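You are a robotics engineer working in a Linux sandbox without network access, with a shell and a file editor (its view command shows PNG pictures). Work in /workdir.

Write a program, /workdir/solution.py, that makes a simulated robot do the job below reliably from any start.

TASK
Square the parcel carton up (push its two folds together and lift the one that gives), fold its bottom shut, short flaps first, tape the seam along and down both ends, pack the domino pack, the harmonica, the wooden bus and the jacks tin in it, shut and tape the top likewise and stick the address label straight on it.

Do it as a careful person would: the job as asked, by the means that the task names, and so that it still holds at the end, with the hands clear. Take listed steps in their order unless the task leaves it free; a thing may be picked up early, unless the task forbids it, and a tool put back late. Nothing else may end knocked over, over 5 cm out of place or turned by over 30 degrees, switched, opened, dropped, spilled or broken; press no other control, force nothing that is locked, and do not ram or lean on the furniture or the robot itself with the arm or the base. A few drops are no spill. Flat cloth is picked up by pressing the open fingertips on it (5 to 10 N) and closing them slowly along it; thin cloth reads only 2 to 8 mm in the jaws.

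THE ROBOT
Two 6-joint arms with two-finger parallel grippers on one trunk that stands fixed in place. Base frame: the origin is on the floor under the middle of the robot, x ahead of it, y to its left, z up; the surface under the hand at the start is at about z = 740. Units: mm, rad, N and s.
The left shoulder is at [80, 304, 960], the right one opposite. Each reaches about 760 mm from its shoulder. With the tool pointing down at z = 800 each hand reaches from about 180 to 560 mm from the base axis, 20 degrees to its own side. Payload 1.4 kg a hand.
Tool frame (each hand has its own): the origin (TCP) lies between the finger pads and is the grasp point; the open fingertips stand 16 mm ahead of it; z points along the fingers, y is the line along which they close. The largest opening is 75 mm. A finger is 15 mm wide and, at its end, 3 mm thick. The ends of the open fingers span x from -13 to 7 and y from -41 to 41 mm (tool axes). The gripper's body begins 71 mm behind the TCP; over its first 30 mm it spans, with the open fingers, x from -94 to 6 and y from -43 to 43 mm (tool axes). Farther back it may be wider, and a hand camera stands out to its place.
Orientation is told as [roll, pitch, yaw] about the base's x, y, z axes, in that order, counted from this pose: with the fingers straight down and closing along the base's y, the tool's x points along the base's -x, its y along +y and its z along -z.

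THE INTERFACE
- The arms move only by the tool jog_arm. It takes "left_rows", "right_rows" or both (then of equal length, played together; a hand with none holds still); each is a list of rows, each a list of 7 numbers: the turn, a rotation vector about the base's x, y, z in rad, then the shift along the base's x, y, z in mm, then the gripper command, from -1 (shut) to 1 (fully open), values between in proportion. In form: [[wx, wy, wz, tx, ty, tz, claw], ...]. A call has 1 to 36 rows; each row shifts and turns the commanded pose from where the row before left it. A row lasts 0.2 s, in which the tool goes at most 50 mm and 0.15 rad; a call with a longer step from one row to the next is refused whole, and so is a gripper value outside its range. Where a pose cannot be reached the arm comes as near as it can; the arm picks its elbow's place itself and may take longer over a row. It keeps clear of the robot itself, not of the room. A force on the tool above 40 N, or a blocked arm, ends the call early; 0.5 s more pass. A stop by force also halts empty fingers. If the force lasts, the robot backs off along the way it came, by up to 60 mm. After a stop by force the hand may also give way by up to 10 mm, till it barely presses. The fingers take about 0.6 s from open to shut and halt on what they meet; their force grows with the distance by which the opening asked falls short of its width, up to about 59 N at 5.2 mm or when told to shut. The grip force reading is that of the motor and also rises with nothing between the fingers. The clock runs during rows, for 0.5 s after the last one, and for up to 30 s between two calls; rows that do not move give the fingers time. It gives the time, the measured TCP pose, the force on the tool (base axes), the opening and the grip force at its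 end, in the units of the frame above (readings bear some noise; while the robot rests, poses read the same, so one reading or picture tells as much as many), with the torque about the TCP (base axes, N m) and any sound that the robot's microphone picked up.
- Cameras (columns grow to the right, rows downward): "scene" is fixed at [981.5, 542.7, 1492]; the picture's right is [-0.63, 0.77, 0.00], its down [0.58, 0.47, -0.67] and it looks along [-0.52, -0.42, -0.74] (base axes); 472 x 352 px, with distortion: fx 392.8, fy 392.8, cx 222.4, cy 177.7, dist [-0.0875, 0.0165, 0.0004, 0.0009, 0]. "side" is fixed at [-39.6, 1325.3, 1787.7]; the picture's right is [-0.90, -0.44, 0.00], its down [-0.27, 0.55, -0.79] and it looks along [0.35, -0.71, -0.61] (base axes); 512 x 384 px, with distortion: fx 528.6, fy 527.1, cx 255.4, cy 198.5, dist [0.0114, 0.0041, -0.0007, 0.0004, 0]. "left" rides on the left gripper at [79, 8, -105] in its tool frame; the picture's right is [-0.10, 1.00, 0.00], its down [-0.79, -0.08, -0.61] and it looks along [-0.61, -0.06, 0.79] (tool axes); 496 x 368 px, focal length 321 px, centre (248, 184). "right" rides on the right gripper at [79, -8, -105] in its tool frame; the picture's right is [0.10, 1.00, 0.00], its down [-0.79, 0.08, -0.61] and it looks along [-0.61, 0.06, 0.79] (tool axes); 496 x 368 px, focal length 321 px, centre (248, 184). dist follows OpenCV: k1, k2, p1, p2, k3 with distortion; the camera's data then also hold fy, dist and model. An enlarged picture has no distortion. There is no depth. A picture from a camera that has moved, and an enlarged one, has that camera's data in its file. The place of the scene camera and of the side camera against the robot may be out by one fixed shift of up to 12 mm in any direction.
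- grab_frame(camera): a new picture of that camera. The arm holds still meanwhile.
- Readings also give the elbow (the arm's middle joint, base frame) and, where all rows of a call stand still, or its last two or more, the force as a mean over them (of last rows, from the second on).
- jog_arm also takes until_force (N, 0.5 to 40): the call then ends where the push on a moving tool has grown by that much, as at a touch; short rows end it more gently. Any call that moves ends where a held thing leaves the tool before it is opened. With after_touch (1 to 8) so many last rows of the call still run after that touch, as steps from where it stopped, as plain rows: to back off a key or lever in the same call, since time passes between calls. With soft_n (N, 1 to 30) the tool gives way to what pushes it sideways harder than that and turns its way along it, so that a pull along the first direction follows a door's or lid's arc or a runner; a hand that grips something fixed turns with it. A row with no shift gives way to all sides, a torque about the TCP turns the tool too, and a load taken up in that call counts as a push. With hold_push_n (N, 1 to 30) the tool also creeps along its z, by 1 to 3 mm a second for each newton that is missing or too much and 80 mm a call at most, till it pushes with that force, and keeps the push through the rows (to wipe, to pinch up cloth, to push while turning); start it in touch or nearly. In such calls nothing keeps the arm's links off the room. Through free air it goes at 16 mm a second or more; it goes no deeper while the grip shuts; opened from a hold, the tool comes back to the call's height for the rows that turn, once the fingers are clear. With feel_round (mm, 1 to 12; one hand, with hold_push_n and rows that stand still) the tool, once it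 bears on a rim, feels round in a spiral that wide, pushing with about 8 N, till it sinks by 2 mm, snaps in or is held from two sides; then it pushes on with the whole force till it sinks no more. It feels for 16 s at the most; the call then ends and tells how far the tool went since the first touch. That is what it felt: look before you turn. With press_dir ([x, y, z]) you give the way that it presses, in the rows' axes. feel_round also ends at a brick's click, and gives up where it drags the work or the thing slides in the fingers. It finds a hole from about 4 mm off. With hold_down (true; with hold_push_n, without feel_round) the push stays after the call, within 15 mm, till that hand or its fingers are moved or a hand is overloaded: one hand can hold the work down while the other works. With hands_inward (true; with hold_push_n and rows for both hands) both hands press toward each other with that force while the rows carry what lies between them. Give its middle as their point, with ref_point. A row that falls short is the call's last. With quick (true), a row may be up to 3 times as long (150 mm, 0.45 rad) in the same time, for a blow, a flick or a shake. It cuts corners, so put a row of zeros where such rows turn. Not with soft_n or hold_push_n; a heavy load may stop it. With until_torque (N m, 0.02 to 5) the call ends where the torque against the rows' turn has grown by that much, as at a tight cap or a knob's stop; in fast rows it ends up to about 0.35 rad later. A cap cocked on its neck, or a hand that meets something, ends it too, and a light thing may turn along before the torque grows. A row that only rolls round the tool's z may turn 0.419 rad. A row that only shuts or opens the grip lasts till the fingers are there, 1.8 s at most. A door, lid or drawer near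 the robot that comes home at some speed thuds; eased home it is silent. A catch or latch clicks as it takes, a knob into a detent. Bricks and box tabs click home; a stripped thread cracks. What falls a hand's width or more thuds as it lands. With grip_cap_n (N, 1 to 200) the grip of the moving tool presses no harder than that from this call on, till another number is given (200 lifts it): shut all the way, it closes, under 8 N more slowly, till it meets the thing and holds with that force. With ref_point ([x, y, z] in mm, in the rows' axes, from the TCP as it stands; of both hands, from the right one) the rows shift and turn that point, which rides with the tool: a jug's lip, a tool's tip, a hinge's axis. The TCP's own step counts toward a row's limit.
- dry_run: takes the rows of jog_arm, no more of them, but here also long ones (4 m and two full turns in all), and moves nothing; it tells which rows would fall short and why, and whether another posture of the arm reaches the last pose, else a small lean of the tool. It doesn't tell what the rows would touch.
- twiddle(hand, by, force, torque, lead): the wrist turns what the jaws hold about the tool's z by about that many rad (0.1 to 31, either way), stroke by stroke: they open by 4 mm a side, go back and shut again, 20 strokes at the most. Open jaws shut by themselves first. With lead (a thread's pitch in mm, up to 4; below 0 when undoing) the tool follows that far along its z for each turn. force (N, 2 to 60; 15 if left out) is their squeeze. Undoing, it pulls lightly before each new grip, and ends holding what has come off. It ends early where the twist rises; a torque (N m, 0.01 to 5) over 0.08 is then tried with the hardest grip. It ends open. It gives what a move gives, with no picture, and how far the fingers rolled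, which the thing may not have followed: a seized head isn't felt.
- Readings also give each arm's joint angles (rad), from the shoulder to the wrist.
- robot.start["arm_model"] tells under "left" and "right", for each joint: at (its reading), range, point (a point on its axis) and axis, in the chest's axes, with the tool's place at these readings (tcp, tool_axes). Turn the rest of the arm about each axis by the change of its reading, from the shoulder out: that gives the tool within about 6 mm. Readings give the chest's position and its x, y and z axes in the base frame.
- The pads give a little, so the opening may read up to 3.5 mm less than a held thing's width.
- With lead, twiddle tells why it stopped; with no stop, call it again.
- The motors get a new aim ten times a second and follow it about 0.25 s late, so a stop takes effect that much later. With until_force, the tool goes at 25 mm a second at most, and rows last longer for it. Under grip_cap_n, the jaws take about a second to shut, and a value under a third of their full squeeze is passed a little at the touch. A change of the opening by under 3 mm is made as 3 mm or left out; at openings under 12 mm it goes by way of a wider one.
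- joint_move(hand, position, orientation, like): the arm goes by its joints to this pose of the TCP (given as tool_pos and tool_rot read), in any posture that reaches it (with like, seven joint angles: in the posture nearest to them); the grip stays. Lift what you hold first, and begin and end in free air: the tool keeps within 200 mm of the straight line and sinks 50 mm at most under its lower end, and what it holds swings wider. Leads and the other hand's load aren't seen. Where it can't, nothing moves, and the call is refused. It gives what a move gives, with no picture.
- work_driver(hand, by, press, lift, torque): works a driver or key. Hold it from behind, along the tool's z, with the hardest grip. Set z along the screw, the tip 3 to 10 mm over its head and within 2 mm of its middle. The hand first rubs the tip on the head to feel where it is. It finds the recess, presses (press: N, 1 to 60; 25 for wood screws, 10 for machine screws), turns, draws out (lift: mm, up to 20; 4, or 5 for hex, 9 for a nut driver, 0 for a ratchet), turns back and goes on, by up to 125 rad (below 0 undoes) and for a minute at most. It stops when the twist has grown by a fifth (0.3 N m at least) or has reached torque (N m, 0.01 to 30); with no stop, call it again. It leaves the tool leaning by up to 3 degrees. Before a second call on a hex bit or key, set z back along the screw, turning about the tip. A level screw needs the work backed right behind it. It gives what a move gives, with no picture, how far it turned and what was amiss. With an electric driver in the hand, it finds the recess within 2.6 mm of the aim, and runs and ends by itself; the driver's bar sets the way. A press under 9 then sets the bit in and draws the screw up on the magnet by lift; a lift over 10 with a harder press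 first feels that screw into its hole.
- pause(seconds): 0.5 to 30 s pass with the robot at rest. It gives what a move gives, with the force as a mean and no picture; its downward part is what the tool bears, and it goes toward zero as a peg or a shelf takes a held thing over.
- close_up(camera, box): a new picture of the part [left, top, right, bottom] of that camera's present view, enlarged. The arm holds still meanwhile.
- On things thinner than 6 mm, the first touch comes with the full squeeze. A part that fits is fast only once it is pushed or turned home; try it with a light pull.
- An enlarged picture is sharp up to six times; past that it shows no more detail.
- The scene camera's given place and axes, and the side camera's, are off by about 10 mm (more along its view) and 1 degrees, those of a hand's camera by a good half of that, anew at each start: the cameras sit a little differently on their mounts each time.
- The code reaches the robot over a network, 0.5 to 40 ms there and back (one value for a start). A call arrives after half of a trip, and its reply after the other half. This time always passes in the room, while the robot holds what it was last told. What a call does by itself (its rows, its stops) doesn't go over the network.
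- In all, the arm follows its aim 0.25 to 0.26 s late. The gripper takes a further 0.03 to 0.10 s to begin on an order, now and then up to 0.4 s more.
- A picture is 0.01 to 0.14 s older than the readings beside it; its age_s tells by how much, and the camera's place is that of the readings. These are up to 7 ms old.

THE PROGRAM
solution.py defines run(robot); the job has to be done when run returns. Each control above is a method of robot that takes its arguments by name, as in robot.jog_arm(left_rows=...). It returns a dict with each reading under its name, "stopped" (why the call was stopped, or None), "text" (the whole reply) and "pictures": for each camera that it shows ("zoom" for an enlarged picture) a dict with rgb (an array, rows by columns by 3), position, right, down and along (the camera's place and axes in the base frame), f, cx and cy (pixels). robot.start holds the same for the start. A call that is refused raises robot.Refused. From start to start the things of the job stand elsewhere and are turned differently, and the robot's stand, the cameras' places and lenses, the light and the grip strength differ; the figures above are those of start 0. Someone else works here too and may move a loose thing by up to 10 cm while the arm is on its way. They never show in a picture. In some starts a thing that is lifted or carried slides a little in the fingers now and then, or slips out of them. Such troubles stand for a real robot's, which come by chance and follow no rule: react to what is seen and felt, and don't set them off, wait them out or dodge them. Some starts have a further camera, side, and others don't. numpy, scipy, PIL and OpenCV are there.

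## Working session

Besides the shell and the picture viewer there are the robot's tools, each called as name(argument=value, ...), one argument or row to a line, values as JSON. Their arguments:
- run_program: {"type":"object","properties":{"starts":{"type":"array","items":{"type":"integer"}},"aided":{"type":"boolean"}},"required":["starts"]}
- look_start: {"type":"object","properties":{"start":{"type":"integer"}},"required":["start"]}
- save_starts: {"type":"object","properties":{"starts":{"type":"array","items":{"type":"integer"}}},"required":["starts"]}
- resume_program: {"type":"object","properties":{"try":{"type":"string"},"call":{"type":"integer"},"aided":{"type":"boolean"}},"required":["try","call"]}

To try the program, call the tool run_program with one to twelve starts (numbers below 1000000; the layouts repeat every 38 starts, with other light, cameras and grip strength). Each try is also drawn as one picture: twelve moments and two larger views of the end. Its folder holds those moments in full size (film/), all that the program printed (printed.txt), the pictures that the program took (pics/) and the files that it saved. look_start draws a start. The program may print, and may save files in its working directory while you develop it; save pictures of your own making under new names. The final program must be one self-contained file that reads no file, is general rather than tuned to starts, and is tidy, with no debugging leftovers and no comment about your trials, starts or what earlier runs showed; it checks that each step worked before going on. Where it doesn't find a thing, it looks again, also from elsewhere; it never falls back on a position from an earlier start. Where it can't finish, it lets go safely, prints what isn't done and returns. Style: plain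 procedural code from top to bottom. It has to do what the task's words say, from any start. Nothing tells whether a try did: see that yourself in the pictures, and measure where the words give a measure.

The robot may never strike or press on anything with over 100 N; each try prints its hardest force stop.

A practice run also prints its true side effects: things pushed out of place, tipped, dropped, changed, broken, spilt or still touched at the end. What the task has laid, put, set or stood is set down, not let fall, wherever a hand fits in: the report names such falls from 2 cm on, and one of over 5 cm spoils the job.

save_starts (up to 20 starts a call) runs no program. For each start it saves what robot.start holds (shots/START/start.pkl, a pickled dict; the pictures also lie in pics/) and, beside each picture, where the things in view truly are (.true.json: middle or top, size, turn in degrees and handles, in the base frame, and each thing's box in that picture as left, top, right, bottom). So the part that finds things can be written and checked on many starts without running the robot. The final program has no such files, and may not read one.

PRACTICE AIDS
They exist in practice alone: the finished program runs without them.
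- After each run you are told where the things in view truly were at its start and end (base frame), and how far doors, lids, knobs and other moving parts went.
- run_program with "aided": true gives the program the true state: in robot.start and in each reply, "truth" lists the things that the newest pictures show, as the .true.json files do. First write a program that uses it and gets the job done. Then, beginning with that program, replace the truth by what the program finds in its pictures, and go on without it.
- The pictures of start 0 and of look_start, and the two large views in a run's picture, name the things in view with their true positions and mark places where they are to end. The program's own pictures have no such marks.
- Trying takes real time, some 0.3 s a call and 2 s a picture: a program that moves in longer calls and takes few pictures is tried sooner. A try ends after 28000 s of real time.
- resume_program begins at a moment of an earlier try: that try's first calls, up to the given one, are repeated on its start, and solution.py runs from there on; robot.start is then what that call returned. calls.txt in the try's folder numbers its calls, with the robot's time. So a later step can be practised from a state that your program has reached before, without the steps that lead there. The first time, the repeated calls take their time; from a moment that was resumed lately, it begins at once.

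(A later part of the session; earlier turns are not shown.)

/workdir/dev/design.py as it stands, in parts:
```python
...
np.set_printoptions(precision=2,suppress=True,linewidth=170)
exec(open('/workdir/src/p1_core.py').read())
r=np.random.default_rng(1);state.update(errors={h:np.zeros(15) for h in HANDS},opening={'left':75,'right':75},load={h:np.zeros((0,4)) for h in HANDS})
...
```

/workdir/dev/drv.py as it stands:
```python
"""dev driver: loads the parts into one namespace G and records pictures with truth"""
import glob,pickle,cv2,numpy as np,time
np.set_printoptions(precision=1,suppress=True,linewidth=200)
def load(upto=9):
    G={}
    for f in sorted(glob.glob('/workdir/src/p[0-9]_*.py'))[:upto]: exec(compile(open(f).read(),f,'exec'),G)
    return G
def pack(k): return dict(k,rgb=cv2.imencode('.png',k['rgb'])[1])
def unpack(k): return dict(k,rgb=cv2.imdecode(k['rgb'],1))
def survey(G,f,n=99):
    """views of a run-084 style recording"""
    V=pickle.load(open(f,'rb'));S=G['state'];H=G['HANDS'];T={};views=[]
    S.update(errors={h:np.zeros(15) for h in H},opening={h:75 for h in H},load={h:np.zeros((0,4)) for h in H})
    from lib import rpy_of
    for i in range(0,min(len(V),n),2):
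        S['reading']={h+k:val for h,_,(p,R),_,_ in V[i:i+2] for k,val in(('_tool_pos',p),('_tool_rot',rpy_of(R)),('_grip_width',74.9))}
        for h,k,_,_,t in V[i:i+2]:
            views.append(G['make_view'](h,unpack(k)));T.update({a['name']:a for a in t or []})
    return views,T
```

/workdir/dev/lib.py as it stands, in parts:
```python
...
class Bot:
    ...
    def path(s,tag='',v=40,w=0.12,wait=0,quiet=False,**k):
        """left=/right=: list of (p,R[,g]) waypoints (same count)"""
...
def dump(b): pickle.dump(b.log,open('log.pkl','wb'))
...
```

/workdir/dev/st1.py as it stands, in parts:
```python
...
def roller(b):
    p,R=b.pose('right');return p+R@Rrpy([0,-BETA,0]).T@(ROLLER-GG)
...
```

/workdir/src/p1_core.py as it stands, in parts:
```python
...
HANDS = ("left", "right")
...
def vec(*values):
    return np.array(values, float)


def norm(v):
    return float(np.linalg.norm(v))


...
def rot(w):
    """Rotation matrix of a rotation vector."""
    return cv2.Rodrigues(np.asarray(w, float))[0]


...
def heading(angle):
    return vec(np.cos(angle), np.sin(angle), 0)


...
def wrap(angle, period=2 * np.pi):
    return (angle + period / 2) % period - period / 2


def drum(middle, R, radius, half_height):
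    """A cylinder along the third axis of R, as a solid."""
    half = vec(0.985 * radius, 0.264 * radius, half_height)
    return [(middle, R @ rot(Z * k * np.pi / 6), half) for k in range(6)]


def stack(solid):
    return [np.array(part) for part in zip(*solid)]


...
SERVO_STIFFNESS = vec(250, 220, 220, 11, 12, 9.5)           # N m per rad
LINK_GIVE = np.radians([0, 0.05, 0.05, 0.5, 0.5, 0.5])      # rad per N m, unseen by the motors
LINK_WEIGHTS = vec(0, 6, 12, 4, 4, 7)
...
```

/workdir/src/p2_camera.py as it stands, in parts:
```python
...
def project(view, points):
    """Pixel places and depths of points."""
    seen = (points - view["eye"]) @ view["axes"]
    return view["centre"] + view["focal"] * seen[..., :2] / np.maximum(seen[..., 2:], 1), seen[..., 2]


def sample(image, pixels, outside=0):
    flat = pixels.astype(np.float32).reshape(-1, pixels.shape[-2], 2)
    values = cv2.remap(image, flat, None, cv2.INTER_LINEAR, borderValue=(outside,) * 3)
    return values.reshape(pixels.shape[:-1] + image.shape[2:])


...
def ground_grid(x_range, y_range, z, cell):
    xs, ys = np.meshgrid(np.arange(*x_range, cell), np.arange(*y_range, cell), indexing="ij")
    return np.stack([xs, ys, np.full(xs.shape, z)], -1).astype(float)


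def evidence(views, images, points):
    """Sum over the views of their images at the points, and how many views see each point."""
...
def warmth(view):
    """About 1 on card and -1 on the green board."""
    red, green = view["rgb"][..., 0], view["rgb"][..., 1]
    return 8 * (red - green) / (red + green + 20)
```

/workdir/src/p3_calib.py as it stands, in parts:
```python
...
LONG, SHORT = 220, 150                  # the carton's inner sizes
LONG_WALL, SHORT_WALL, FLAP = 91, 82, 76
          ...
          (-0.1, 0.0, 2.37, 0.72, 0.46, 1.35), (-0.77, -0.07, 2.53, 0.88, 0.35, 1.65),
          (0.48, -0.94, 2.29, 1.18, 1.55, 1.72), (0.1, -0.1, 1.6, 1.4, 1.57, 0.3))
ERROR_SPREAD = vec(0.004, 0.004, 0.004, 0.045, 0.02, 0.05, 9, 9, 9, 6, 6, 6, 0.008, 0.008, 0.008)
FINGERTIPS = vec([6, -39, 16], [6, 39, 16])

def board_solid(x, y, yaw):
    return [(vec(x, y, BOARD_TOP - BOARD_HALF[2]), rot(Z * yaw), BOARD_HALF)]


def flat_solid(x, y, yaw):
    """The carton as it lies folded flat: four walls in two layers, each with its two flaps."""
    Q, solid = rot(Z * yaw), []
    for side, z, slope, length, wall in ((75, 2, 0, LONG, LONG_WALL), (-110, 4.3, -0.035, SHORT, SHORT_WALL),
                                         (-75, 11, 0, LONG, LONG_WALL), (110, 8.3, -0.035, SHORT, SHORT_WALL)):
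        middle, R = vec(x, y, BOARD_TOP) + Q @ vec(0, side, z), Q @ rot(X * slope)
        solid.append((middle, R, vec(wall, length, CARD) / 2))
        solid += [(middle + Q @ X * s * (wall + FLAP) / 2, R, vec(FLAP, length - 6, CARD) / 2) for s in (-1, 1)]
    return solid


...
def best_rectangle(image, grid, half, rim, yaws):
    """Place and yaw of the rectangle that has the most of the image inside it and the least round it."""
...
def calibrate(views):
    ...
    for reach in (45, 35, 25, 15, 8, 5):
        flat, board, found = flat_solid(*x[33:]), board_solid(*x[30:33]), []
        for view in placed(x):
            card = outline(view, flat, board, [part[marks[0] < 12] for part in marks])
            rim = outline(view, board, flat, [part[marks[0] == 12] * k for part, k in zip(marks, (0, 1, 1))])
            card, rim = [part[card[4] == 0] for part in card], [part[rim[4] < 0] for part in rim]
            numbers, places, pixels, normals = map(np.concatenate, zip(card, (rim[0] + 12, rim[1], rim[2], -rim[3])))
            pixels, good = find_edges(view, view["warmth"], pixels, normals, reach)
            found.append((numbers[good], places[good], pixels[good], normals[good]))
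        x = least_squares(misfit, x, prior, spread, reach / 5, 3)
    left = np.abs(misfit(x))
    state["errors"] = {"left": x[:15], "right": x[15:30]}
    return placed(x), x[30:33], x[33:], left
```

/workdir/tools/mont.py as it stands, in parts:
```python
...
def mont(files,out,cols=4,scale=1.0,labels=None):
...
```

```bash
cd /workdir && python - <<'E'
s=open('src/p1_core.py').read()
s=s.replace('np.radians([0, 0.05, 0.05, 0.5, 0.5, 0.5])      #','np.radians([0, 0.05, 0.07, 0.4, 0.4, 0.4])      #')
open('src/p1_core.py','w').write(s)
s=open('src/p3_calib.py').read()
s=s.replace('''          (0.48, -0.94, 2.29, 1.18, 1.55, 1.72), (0.1, -0.1, 1.6, 1.4, 1.57, 0.3))''','''          (0.1, -0.1, 1.6, 1.4, 1.57, 0.3))''')
s=s.replace('((75, 2, 0, LONG, LONG_WALL), (-110, 4.3, -0.035','((75, 4, 0, LONG, LONG_WALL), (-110, 6.3, -0.035')
s=s.replace('found.append((numbers[good], places[good], pixels[good], normals[good]))','found.append((numbers[good], places[good], (pixels - CARD_GLOW * normals)[good], normals[good]))')
s=s.replace('FINGERTIPS = vec(','CARD_GLOW = 0.7                         # pixels by which blur spreads the brighter side of an edge\nFINGERTIPS = vec(')
open('src/p3_calib.py','w').write(s)
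s=open('dev/drv.py').read()
s=s.replace("    return views,T\n","    return (views[:18]+views[20:] if len(views)==22 else views),T\n")
s+='''
def calibrated(G,s):
    import os
    f=f'/workdir/dev/cache_{s}.pkl';V,T=survey(G,f'/workdir/runs/084_start{s}/survey.pkl')
    if not os.path.exists(f):
        V,B,F,r=G['calibrate'](V);pickle.dump((G['state']['errors'],B,F),open(f,'wb'))
    E,B,F=pickle.load(open(f,'rb'));G['state']['errors']=E
    V=[G['place_camera'](v,E[v['hand']]) for v in V]
    return [dict(v,free=G['unhidden'](v)) for v in V],T,B,F
def gauge(G,T,B):
    """true (centre,yaw deg) -> my frame"""
    b=T['packing board'];d=B[2]-np.radians(b['yaw']+90);d=np.clip(d,-.004,.004);Q=G['rot'](G['Z']*d);o=np.array(b['centre'],float)
    return lambda t:(np.r_[B[:2],o[2]]+Q@(np.array(t['centre'])-o),np.radians(t['yaw'])+d)
S84=(0,1,7,9,14,15,19,24,33,35,36,37)
'''
open('dev/drv.py','w').write(s)
E
cat > dev/t_col.py <<'E'
import sys;sys.path.insert(0,'/workdir/dev');sys.path.insert(0,'/workdir/tools')
from drv import *;from mont import mont
import collections
G=load(3);globals().update(G);D=collections.defaultdict(list);CR=collections.defaultdict(list)
def sil(v,sol):
    m=np.zeros((368,496),'u1');c,R,h=stack(sol);SG=np.array([[i,j,k] for i in(-1,1) for j in(-1,1) for k in(-1,1)])
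    px,d=project(v,c[:,None]+(SG*h[:,None])@R.transpose(0,2,1))
    for p,dd in zip(px,d):
        if dd.min()>30: cv2.fillConvexPoly(m,cv2.convexHull(p.round().astype('i4')),1)
    return m
for s in S84:
    V,T,B,F=calibrated(G,s);g=gauge(G,T,B);S={'card':flat_solid(*F)}
    for n in('domino pack','harmonica','wooden bus','jacks tin','label feeder','red tape gun'):
        if n in T: c,y=g(T[n]);S[n]=drum(c,np.eye(3),26,14) if 'tin' in n else [(c,rot(Z*y),vec(*T[n]['size'])/2)]
    for h in HANDS:
        W=[v for v in V if v['hand']==h];L=[np.log(cv2.blur(v['rgb'],(2,2))+6) for v in W]
        ref=np.median(np.vstack([l[(cv2.erode(sil(v,S['card']),np.ones((9,9)))>0)&(v['free']>.9)] for v,l in zip(W,L)]),0)
        for v,l in zip(W,L):
            l=l-ref;f=np.dstack([l[...,0]-l[...,1],l[...,2]-l[...,1],l[...,1]]);M={n:sil(v,S[n]) for n in S};al=cv2.dilate(sum(M.values()),np.ones((9,9)))>0
            bo=sil(v,board_solid(*B));M['board']=bo*~al;M['wood']=sil(v,[(vec(B[0],B[1],735),rot(Z*B[2]),vec(205,480,5))])*~al*(cv2.dilate(bo,np.ones((5,5)))==0)
            for n,m in M.items():
                m=(cv2.erode(m,np.ones((3,3)))>0)&(v['free']>.9)
                if n in S and n!='card' and np.linalg.norm(S[n][0][0]-v['eye'])>480: continue
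                if m.sum()>200: D[n].append(f[m][::1+m.sum()//1500])
                if n in('harmonica','wooden bus','red tape gun') and m.sum()>1200 and m.sum()>.9*M[n].sum()-500:
                    ys,xs=np.nonzero(m);r=110 if 'gun' in n else 60;CR[n].append(cv2.resize(cv2.getRectSubPix(v['rgb'].astype('u1'),(2*r,2*r),(xs.mean(),ys.mean()))[:,:,::-1],(120,120)))
I=[]
for k in(1,2):
  for n,d in D.items():
    d=np.vstack(d);H=np.histogram2d(d[:,k],d[:,0],(110,110),[(-1.2,1.8) if k==1 else(-2.4,.9),(-1.5,1.5)])[0][::-1];im=cv2.applyColorMap((255*(H/H.max())**.3).astype('u1'),cv2.COLORMAP_INFERNO);im=cv2.resize(im,(110,110))
    for a in(-1,0,1): im[::3,int(55+a*36.7)]=200;im[int(66-a*36.7) if k==1 else int(30+(a+1)*33.3),::3]=200
    I.append((im,n[:8]))
    if k==1: print(n,np.percentile(d,[3,25,50,75,97],axis=0).T.round(2).tolist())
mont([i for i,n in I],'/workdir/v/a.png',9,1,[n for i,n in I])
I=[]
for n,k in(('harmonica',24),('wooden bus',8),('red tape gun',8)): I+=[CR[n][int(i)] for i in np.linspace(0,len(CR[n])-1,k)]
mont(I,'/workdir/v/b.png',8,1,['']*len(I))
a,b=cv2.imread('/workdir/v/a.png'),cv2.imread('/workdir/v/b.png');cv2.imwrite('/workdir/v/a.png',np.vstack([a,np.pad(b,((0,0),(0,30),(0,0)))]))
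E
timeout 500 python dev/t_col.py
```

```text
card [[-0.05, -0.01, -0.0, 0.01, 0.03], [-0.03, -0.01, 0.0, 0.01, 0.07], [-0.58, -0.05, 0.01, 0.06, 0.17]]
domino pack [[-1.34, -1.05, -0.79, -0.34, -0.21], [0.36, 0.56, 0.93, 1.04, 1.18], [-1.66, -0.43, -0.23, 0.25, 0.66]]
harmonica [[-0.47, -0.23, -0.2, -0.14, 0.04], [-0.11, 0.16, 0.3, 0.36, 0.43], [-1.61, -0.43, -0.09, 0.12, 0.55]]
jacks tin [[-0.3, 0.47, 1.02, 1.22, 1.52], [0.09, 0.23, 0.27, 0.32, 0.41], [-2.52, -1.27, -0.97, -0.63, 0.47]]
label feeder [[-0.61, -0.31, -0.26, -0.23, -0.16], [0.18, 0.35, 0.4, 0.42, 0.5], [-2.64, -1.39, -0.44, 0.45, 0.71]]
board [[-0.57, -0.51, -0.48, -0.44, -0.34], [0.19, 0.25, 0.26, 0.27, 0.31], [-0.9, -0.11, -0.01, 0.09, 0.26]]
wood [[-0.18, -0.13, -0.1, -0.07, 0.01], [-0.02, 0.06, 0.1, 0.16, 0.29], [-0.63, 0.16, 0.28, 0.38, 0.52]]
red tape gun [[-0.54, -0.46, -0.27, 0.23, 1.02], [-0.63, 0.1, 0.25, 0.28, 0.37], [-2.04, -0.84, -0.07, 0.1, 0.41]]
wooden bus [[-0.52, -0.22, -0.16, -0.11, 0.06], [-1.2, -0.47, -0.14, 0.16, 0.31], [-2.67, -0.68, 0.18, 0.49, 0.63]]
```

View /workdir/v/a.png

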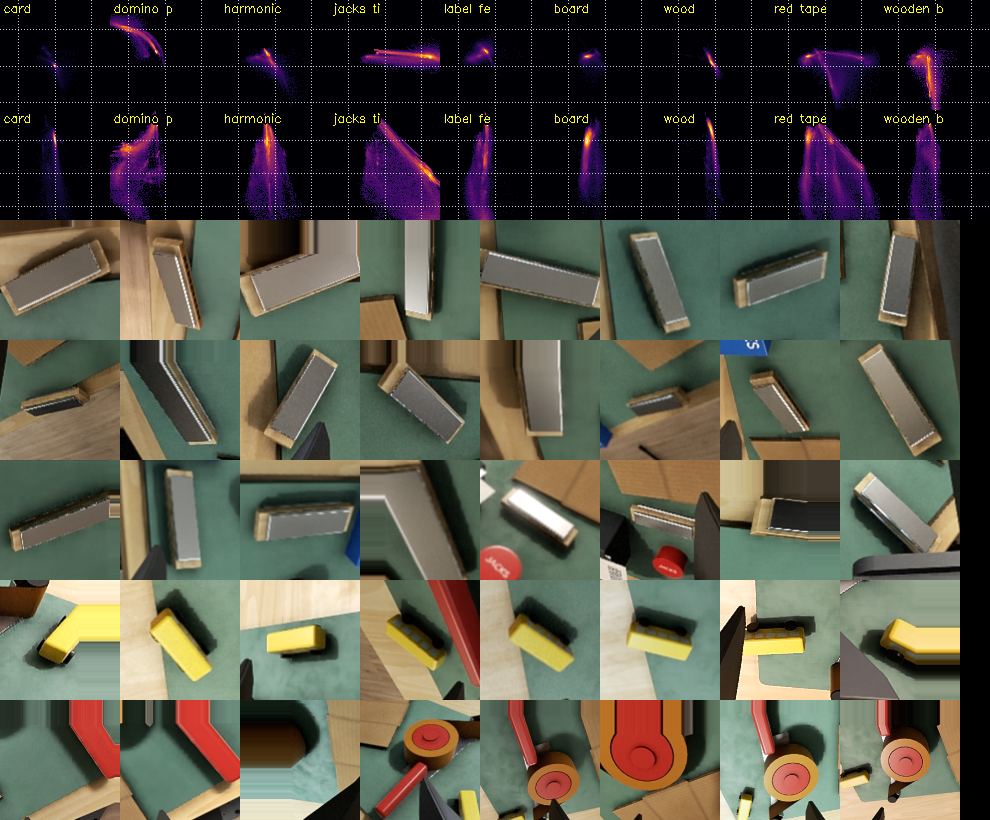

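```bash
cd /workdir && cat > src/p4_things.py <<'E'


# ---------------------------------------------------------------- finding things

# Ranges of log(red / green), log(blue / green) and log brightness, counted from the carton's colour.
COLOURS = {"card": ((-0.06, 0.15), (-0.2, 0.06), (-9, 0.3)), "board": ((-0.8, -0.33), (0.08, 0.42), (-9, 9)),
           "wood": ((-0.2, -0.04), (0.03, 0.22), (-0.3, 9)), "blue": ((-9, -0.35), (0.55, 9), (-9, 9)),
           "red": ((0.2, 9), (0.0, 9), (-9, 9)), "yellow": ((-0.35, 0.08), (-9, -0.12), (-9, 9)),
           "orange": ((0.0, 9), (-9, -0.12), (-9, 9)), "steel": ((-0.3, -0.12), (0.19, 0.5), (-1.5, 9)),
           "white": ((-0.34, -0.12), (0.24, 0.55), (0.0, 9)), "black": ((-0.36, -0.1), (0.27, 0.7), (-9, -0.5))}
ITEMS = {"domino pack": (vec(90, 46, 28), "blue"), "jacks tin": (vec(52, 52, 28), "red"),
         "wooden bus": (vec(80, 32, 30), "yellow"), "harmonica": (vec(102, 28, 20), "steel")}
FEEDER, LABEL = vec(118, 120, 75), vec(100, 76, 0.4)
ROLLER, ROLLER_RADIUS, GUN_HALF_WIDTH = vec(142, -51, 0), 11.5, 29
CORNERS = vec(*[(i, j, k) for i in (-1, 1) for j in (-1, 1) for k in (-1, 1)])


def silhouette(view, solid):
    """1 where the picture would show the solid."""
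    middles, Rs, halves = stack(solid)
    pixels, depths = project(view, middles[:, None] + (CORNERS * halves[:, None]) @ Rs.transpose(0, 2, 1))
    mask = np.zeros(view["free"].shape, np.uint8)
    for corners in (pixels[depths.min(1) > 15] * 16).astype(np.int32):
        cv2.fillConvexPoly(mask, cv2.convexHull(corners), 1, cv2.LINE_8, 4)
    return mask


def log_colours(view):
    red, green, blue = np.log(cv2.GaussianBlur(view["rgb"], (3, 3), 0.6) + 6).transpose(2, 0, 1)
    return np.dstack([red - green, blue - green, green])


def learn_colours(views, flat, board):
    """Each camera's colour of card, and how strongly it tells the board from that."""
    for hand in HANDS:
        on_card, on_board = [], []
        for view in (view for view in views if view["hand"] == hand):
            colours, free, card = log_colours(view), view["free"] > 0.9, silhouette(view, flat) > 0
            on_card.append(colours[free & card])
            on_board.append(colours[free & ~card & (silhouette(view, board) > 0) & (warmth(view) < 0)])
        card = np.median(np.vstack(on_card), 0)
        strength = norm((np.median(np.vstack(on_board), 0) - card)[:2]) / 0.55
        state["colour"][hand] = card, vec(strength, strength, 1)


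def coloured(view, names):
    """From 0 to 1, how well each pixel has one of these colours."""
    if "tints" not in view:
        card, strength = state["colour"][view["hand"]]
        view["tints"] = ((log_colours(view) - card) / strength).astype(np.float32)
    fits = []
    for name in names:
        low, high = np.array(COLOURS[name], np.float32).T
        fits.append(np.minimum(view["tints"] - low, high - view["tints"]).min(2))
    return np.clip(np.max(fits, 0) / 0.05 + 0.5, 0, 1)


def signal(view, own, around=("board", "wood"), hidden_by=()):
    """1 on a thing's own colours, -1 on those round it, 0 where the picture does not tell."""
    image = (coloured(view, own) - coloured(view, around)) * view["free"]
    covering = [box for name in hidden_by for box in state["solids"].get(name, [])]
    return image * (1 - cv2.dilate(silhouette(view, covering), np.ones((5, 5)))) if covering else image


def fit_shape(views, signals, shape, guess, spread, rounds=16):
    """The figures for which shape(figures) covers most of the signals, and the signals' mean on it."""
    def covered(figures, images):
        solid = shape(figures)
        masks = [silhouette(view, solid) for view in views]
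        return sum(cv2.mean(image, mask)[0] * cv2.countNonZero(mask) for image, mask in zip(images, masks))

    chance, size = np.random.default_rng(0), len(guess)
    middle, scatter, best = np.zeros(size), np.eye(size), np.zeros(size)
    for _ in range(rounds):
        trials = np.vstack([best, chance.multivariate_normal(middle, scatter, 8 * size + 16)])
        worth = [covered(guess + trial * spread, signals) - 3 * trial @ trial for trial in trials]
        elite = trials[np.argsort(worth)[::-1][:len(trials) // 5]]
        scatter = 0.35 * scatter + 0.65 * (elite - middle).T @ (elite - middle) / len(elite)
        middle, best = elite.mean(0), elite[0]
    figures = guess + middle * spread
    return figures, covered(figures, signals) / (covered(figures, [view["free"] for view in views]) + 300)


def search_map(views, signals, z, half, near=None):
    """The best place and yaw, on or just off the board, for a level rectangle at height z."""
    x, y, _ = state["board"]
    grid = ground_grid((x - 290, x + 260), (y - 560, y + 560), z, 4)
    if near is not None:
        grid = ground_grid((near[0] - 190, near[0] + 190), (near[1] - 190, near[1] + 190), z, 4)
    total, count = evidence(views, signals, grid)
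    inside = (np.abs(grid[..., :2] - (x, y)) < BOARD_HALF[:2] + 50).all(-1)
    return best_rectangle((total / (count + 0.7) + 0.25) * inside - 0.25, grid, half, 8, np.arange(0, np.pi, 0.15))


def item_solid(name, x, y, yaw, z=None):
    half = ITEMS[name][0] / 2
    middle = vec(x, y, BOARD_TOP + half[2] if z is None else z)
    return drum(middle, np.eye(3), half[0], half[2]) if name == "jacks tin" else [(middle, rot(Z * yaw), half)]


def gun_solid(middle, R, nose=True):
    """The tape gun: x runs from the handle to the roller, z along the roller."""
    solid = [(middle + R @ vec(x, -21, 0), R, vec(20.5, 12, 16)) for x in (-132.5, -91.5, -50.5)]
    solid += drum(middle + R @ vec(33, 10, 0), R, 54, 25)
    if nose:
        solid += [(middle + R @ vec(112, -36, 0), R @ rot(Z * -0.5), vec(42, 18, GUN_HALF_WIDTH)),
                  (middle + R @ vec(33, 10, 0), R, vec(22, 22, GUN_HALF_WIDTH))]
    return solid


def lying_gun(x, y, yaw, nose=True):
    return gun_solid(vec(x, y, BOARD_TOP + GUN_HALF_WIDTH), rot(Z * yaw), nose)


def feeder_solid(x, y, yaw):
    return [(vec(x, y, BOARD_TOP + FEEDER[2] / 2), rot(Z * yaw), FEEDER / 2)]


def label_solid(x, y, yaw, z=BOARD_TOP + FEEDER[2]):
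    return [(vec(x, y, z), rot(Z * yaw), LABEL / 2)]


def see_item(name, views, near=None):
    size, colour = ITEMS[name]
    signals = [signal(view, [colour], hidden_by=[other for other in ("gun", "feeder", "label")]) for view in views]
    guess = search_map(views, signals, BOARD_TOP + size[2], size[:2] / 2, near)
    return fit_shape(views, signals, lambda f: item_solid(name, *f), guess, vec(5, 5, 0.12))


def see_gun(views):
    signals = [signal(view, ["red", "orange"]) for view in views]
    hub = search_map(views, [signal(view, ["orange"], ["board"]) + 0.6 * signal(view, ["red"], ["wood"]) for view in views],
                     BOARD_TOP + 54, vec(47, 47))
    yaws = np.arange(-np.pi, np.pi, 0.04)
    handles = vec(*hub[:2], BOARD_TOP + 45) + np.array([[rot(Z * yaw) @ vec(x, -31, 0) for x in range(-180, -70, 8)]
                                                        for yaw in yaws])
    total, count = evidence(views, [signal(view, ["red"]) for view in views], handles)
    yaw = yaws[(total / (count + 0.7)).sum(1).argmax()]
    guess = vec(*(hub[:2] - (rot(Z * yaw) @ vec(33, 10, 0))[:2]), yaw)
    return fit_shape(views, signals, lambda f: lying_gun(*f, nose=False), guess, vec(6, 6, 0.06))


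def see_label(views):
    signals = [signal(view, ["white"], ["board", "wood", "black"]) for view in views]
    guess = search_map(views, signals, BOARD_TOP + FEEDER[2], LABEL[:2] / 2)
    figures, quality = fit_shape(views, signals, lambda f: label_solid(*f), guess, vec(4, 4, 0.08))
    return vec(*figures[:2], wrap(figures[2], np.pi)), quality
E
cat > dev/t_find.py <<'E'
import sys;sys.path.insert(0,'/workdir/dev');sys.path.insert(0,'/workdir/tools')
from drv import *;from mont import mont
G=load(4);globals().update(G)
for s in([int(a) for a in sys.argv[1:]] or S84):
    V,T,B,F=calibrated(G,s);g=gauge(G,T,B);state.update(colour={},board=B,solids={});learn_colours(V,flat_solid(*F),board_solid(*B));o=f'{s} ';t=time.time()
    def rep(n,r,per=np.pi,dy=0):
        f,q=r
        if n not in T: return f'{n[:3]} ? {q:.2f} | '
        c,y=g(T[n]);return f"{n[:3]} {f[0]-c[0]:.1f} {f[1]-c[1]:.1f} {np.degrees(wrap(f[2]-y-dy,per)):.1f} q{q:.2f}{'T' if T[n]['tilt']>1 else ''} | "
    L=[v for v in V if v['hand']=='left'];R=[v for v in V if v['hand']=='right']
    r=see_gun(R);state['solids']['gun']=lying_gun(*r[0]);o+=rep('red tape gun',r,2*np.pi)
    r=see_label(L);f=r[0];state['solids']['label']=label_solid(*f);state['solids']['feeder']=feeder_solid(*(f[:2]+33*heading(f[2])[:2]),f[2]);o+=rep('address label',r,np.pi,np.pi/2)
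    for n in ITEMS: o+=rep(n,see_item(n,V),1e-6 if 'tin' in n else np.pi)
    print(o,'%.0fs'%(time.time()-t),flush=True)
E
timeout 550 python dev/t_find.py
```

```text
0 red 7.3 1.9 -1.2 q0.82 | add 0.0 1.3 0.1 q0.93 | dom -0.1 0.9 0.9 q0.69 | jac 0.5 1.3 -0.0 q0.66 | woo 10.2 -1.5 -3.5 q0.39 | har -8.4 6.5 2.3 q0.49T |  13s
1 red 6.3 2.3 -1.6 q0.86 | add 3.1 0.1 -0.7 q0.93 | dom 3.5 1.2 -1.5 q0.73 | jac 3.4 0.9 -0.0 q0.82 | woo 4.1 -2.9 -1.9 q0.34 | har -4.6 1.9 -0.8 q0.59 |  14s
7 red 5.6 1.5 -1.0 q0.82 | add -1.7 -0.4 -1.6 q0.97 | dom -2.2 0.6 0.2 q0.72 | jac 0.5 0.7 0.0 q0.75 | woo 3.7 1.3 2.4 q0.41 | har -1.9 1.9 -1.2 q0.41 |  12s
9 red 2.5 -2.9 -1.8 q0.71 | add 4.0 -1.2 0.4 q0.88 | dom 2.0 0.0 -0.4 q0.70 | jac 3.4 -0.9 -0.0 q0.77 | woo 3.3 -8.8 -4.1 q0.19 | har -2.7 -0.8 0.6 q0.38T |  13s
14 red 7.4 0.3 -3.0 q0.70 | add 1.5 -0.7 0.4 q0.94 | dom 9.6 30.7 88.8 q0.72 | jac 1.5 -0.1 -0.0 q0.87 | woo 3.5 -0.2 0.5 q0.55 | har -1.3 8.2 -1.1 q0.39 |  13s
15 red 3.7 1.3 -1.2 q0.82 | add 2.0 0.4 -0.8 q0.94 | dom 1.2 1.0 1.0 q0.79 | jac 2.3 1.5 -0.0 q0.73 | woo 1.0 -1.8 4.0 q0.33 | har 0.1 -0.2 -0.0 q0.52 |  13s
19 red 6.3 -0.2 -1.9 q0.60 | add 2.2 0.5 0.5 q0.98 | dom 1.7 0.5 -0.6 q0.71 | jac 2.2 -0.4 0.0 q0.76 | woo 9.7 -4.1 -2.8 q0.22 | har 0.6 -0.7 -0.0 q0.39 |  13s
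24 red 4.8 0.8 -1.5 q0.77 | add 1.3 0.6 0.4 q0.97 | dom 0.3 0.4 -0.9 q0.66 | jac 1.6 0.5 0.0 q0.76 | woo 8.4 -5.0 -0.0 q0.33 | har -0.3 0.7 -0.1 q0.37 |  12s
33 red 2.4 1.0 -1.5 q0.81 | add 3.4 -0.7 -0.5 q0.96 | dom 3.3 2.6 -1.4 q0.74 | jac 4.2 1.6 0.0 q0.69 | woo 3.3 -4.8 1.9 q0.20 | har 2.1 7.5 -0.2 q0.44 |  14s
35 red 3.8 0.6 -2.1 q0.57 | add 3.8 -0.8 0.3 q0.97 | dom 3.8 0.3 -1.7 q0.61 | jac 3.8 -0.3 0.0 q0.73 | woo 5.8 -6.7 -5.1 q0.28 | har 2.7 -1.0 0.5 q0.42 |  13s
36 red 5.6 1.3 -2.0 q0.60 | add 3.4 -0.0 -0.2 q0.92 | dom 1.2 -0.4 -0.3 q0.68 | jac 3.0 0.3 -0.0 q0.83 | woo -82.7 737.3 58.2 q-0.18 | har 401.7 -628.2 -24.7 q0.86T |  13s
37 red 4.4 1.2 -1.7 q0.73 | add 4.8 -0.2 0.3 q0.96 | dom 13.2 22.2 -60.1 q0.61 | jac 6.8 0.6 -0.0 q0.85 | woo -4.5 -2.9 -3.2 q0.23 | har -3.1 1.0 -2.5 q0.39 |  14s
```

```bash
cd /workdir && cat > /tmp/t.py <<'E'
import sys;sys.path.insert(0,'/workdir/dev');sys.path.insert(0,'/workdir/tools')
from drv import *;from mont import mont
G=load(4);globals().update(G);I=[]
for s in (1,14,33,37,35,19):
    V,T,B,F=calibrated(G,s);g=gauge(G,T,B);state.update(colour={},board=B,solids={});learn_colours(V,flat_solid(*F),board_solid(*B));o=f'{s} '
    L=[v for v in V if v['hand']=='left'];R=[v for v in V if v['hand']=='right']
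    c,y=g(T['address label']);f,q=fit_shape(L,[signal(v,['white'],['board','wood','black']) for v in L],lambda f:label_solid(*f),vec(c[0],c[1],y+np.pi/2,824),vec(4,4,.05,4));print(s,f[[0,1,3]]-c,end=' ')
    c,y=g(T['jacks tin']);f,q=fit_shape(L,[signal(v,['red']) for v in L],lambda f:item_solid('jacks tin',f[0],f[1],0,f[2]),c,vec(4,4,4));print(f-c,end=' ')
    c,y=g(T['red tape gun']);f,q=fit_shape(R,[signal(v,['red','orange']) for v in R],lambda f:gun_solid(f[:3],rot(Z*f[3]),False),vec(*c,y),vec(4,4,4,.05));print(f[:3]-c)
    if s in(1,33):
        for z in(795,803):
            gr=c+ground_grid((-170,170),(-80,80),z-778,.7)@rot(Z*y).T;tot=0;n=0
            for v in R:
                px,d=project(v,gr);w=(sample(v['free'],px)*np.clip((v['eye']-gr)[...,2]/np.linalg.norm(v['eye']-gr,axis=-1),0,1)**12)[...,None];tot=tot+w*sample(v['rgb'],px);n=n+w
            im=(tot/(n+1e-9)).astype('u1').transpose(1,0,2)[::-1,:,::-1].copy()
            for a in range(-160,170,20):
                for b in range(-80,80,20): cv2.circle(im,(int((a+170)/.7),int((80-b)/.7)),1 if a%100 or b else 3,(255,255,0),-1)
            I.append(im)
mont(I,'/workdir/v/a.png',2,1,['']*len(I))
E
timeout 500 python /tmp/t.py
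```

```text
1 [ 3.5  0.1 -0.6] [2.8 0.5 1.5] [6.2 2.3 0.4]
14 [ 1.1 -0.5  0.6] [ 0.6 -0.6  2.1] [6.4 0.  2.3]
33 [ 1.  -0.7  2. ] [ 4.6  1.2 -0.6] [ 2.6  1.2 -1.3]
37 [ 5.  -0.3 -0.2] [ 5.8 -0.5  1.8] [ 4.6  1.6 -1.6]
35 [ 3.8 -0.7  0.1] [3.8 0.3 3.3] [4.3 0.8 1. ]
19 [1.  1.2 1.5] [ 1.7 -0.5  2.5] [ 6.7 -0.1 -1.4]
```

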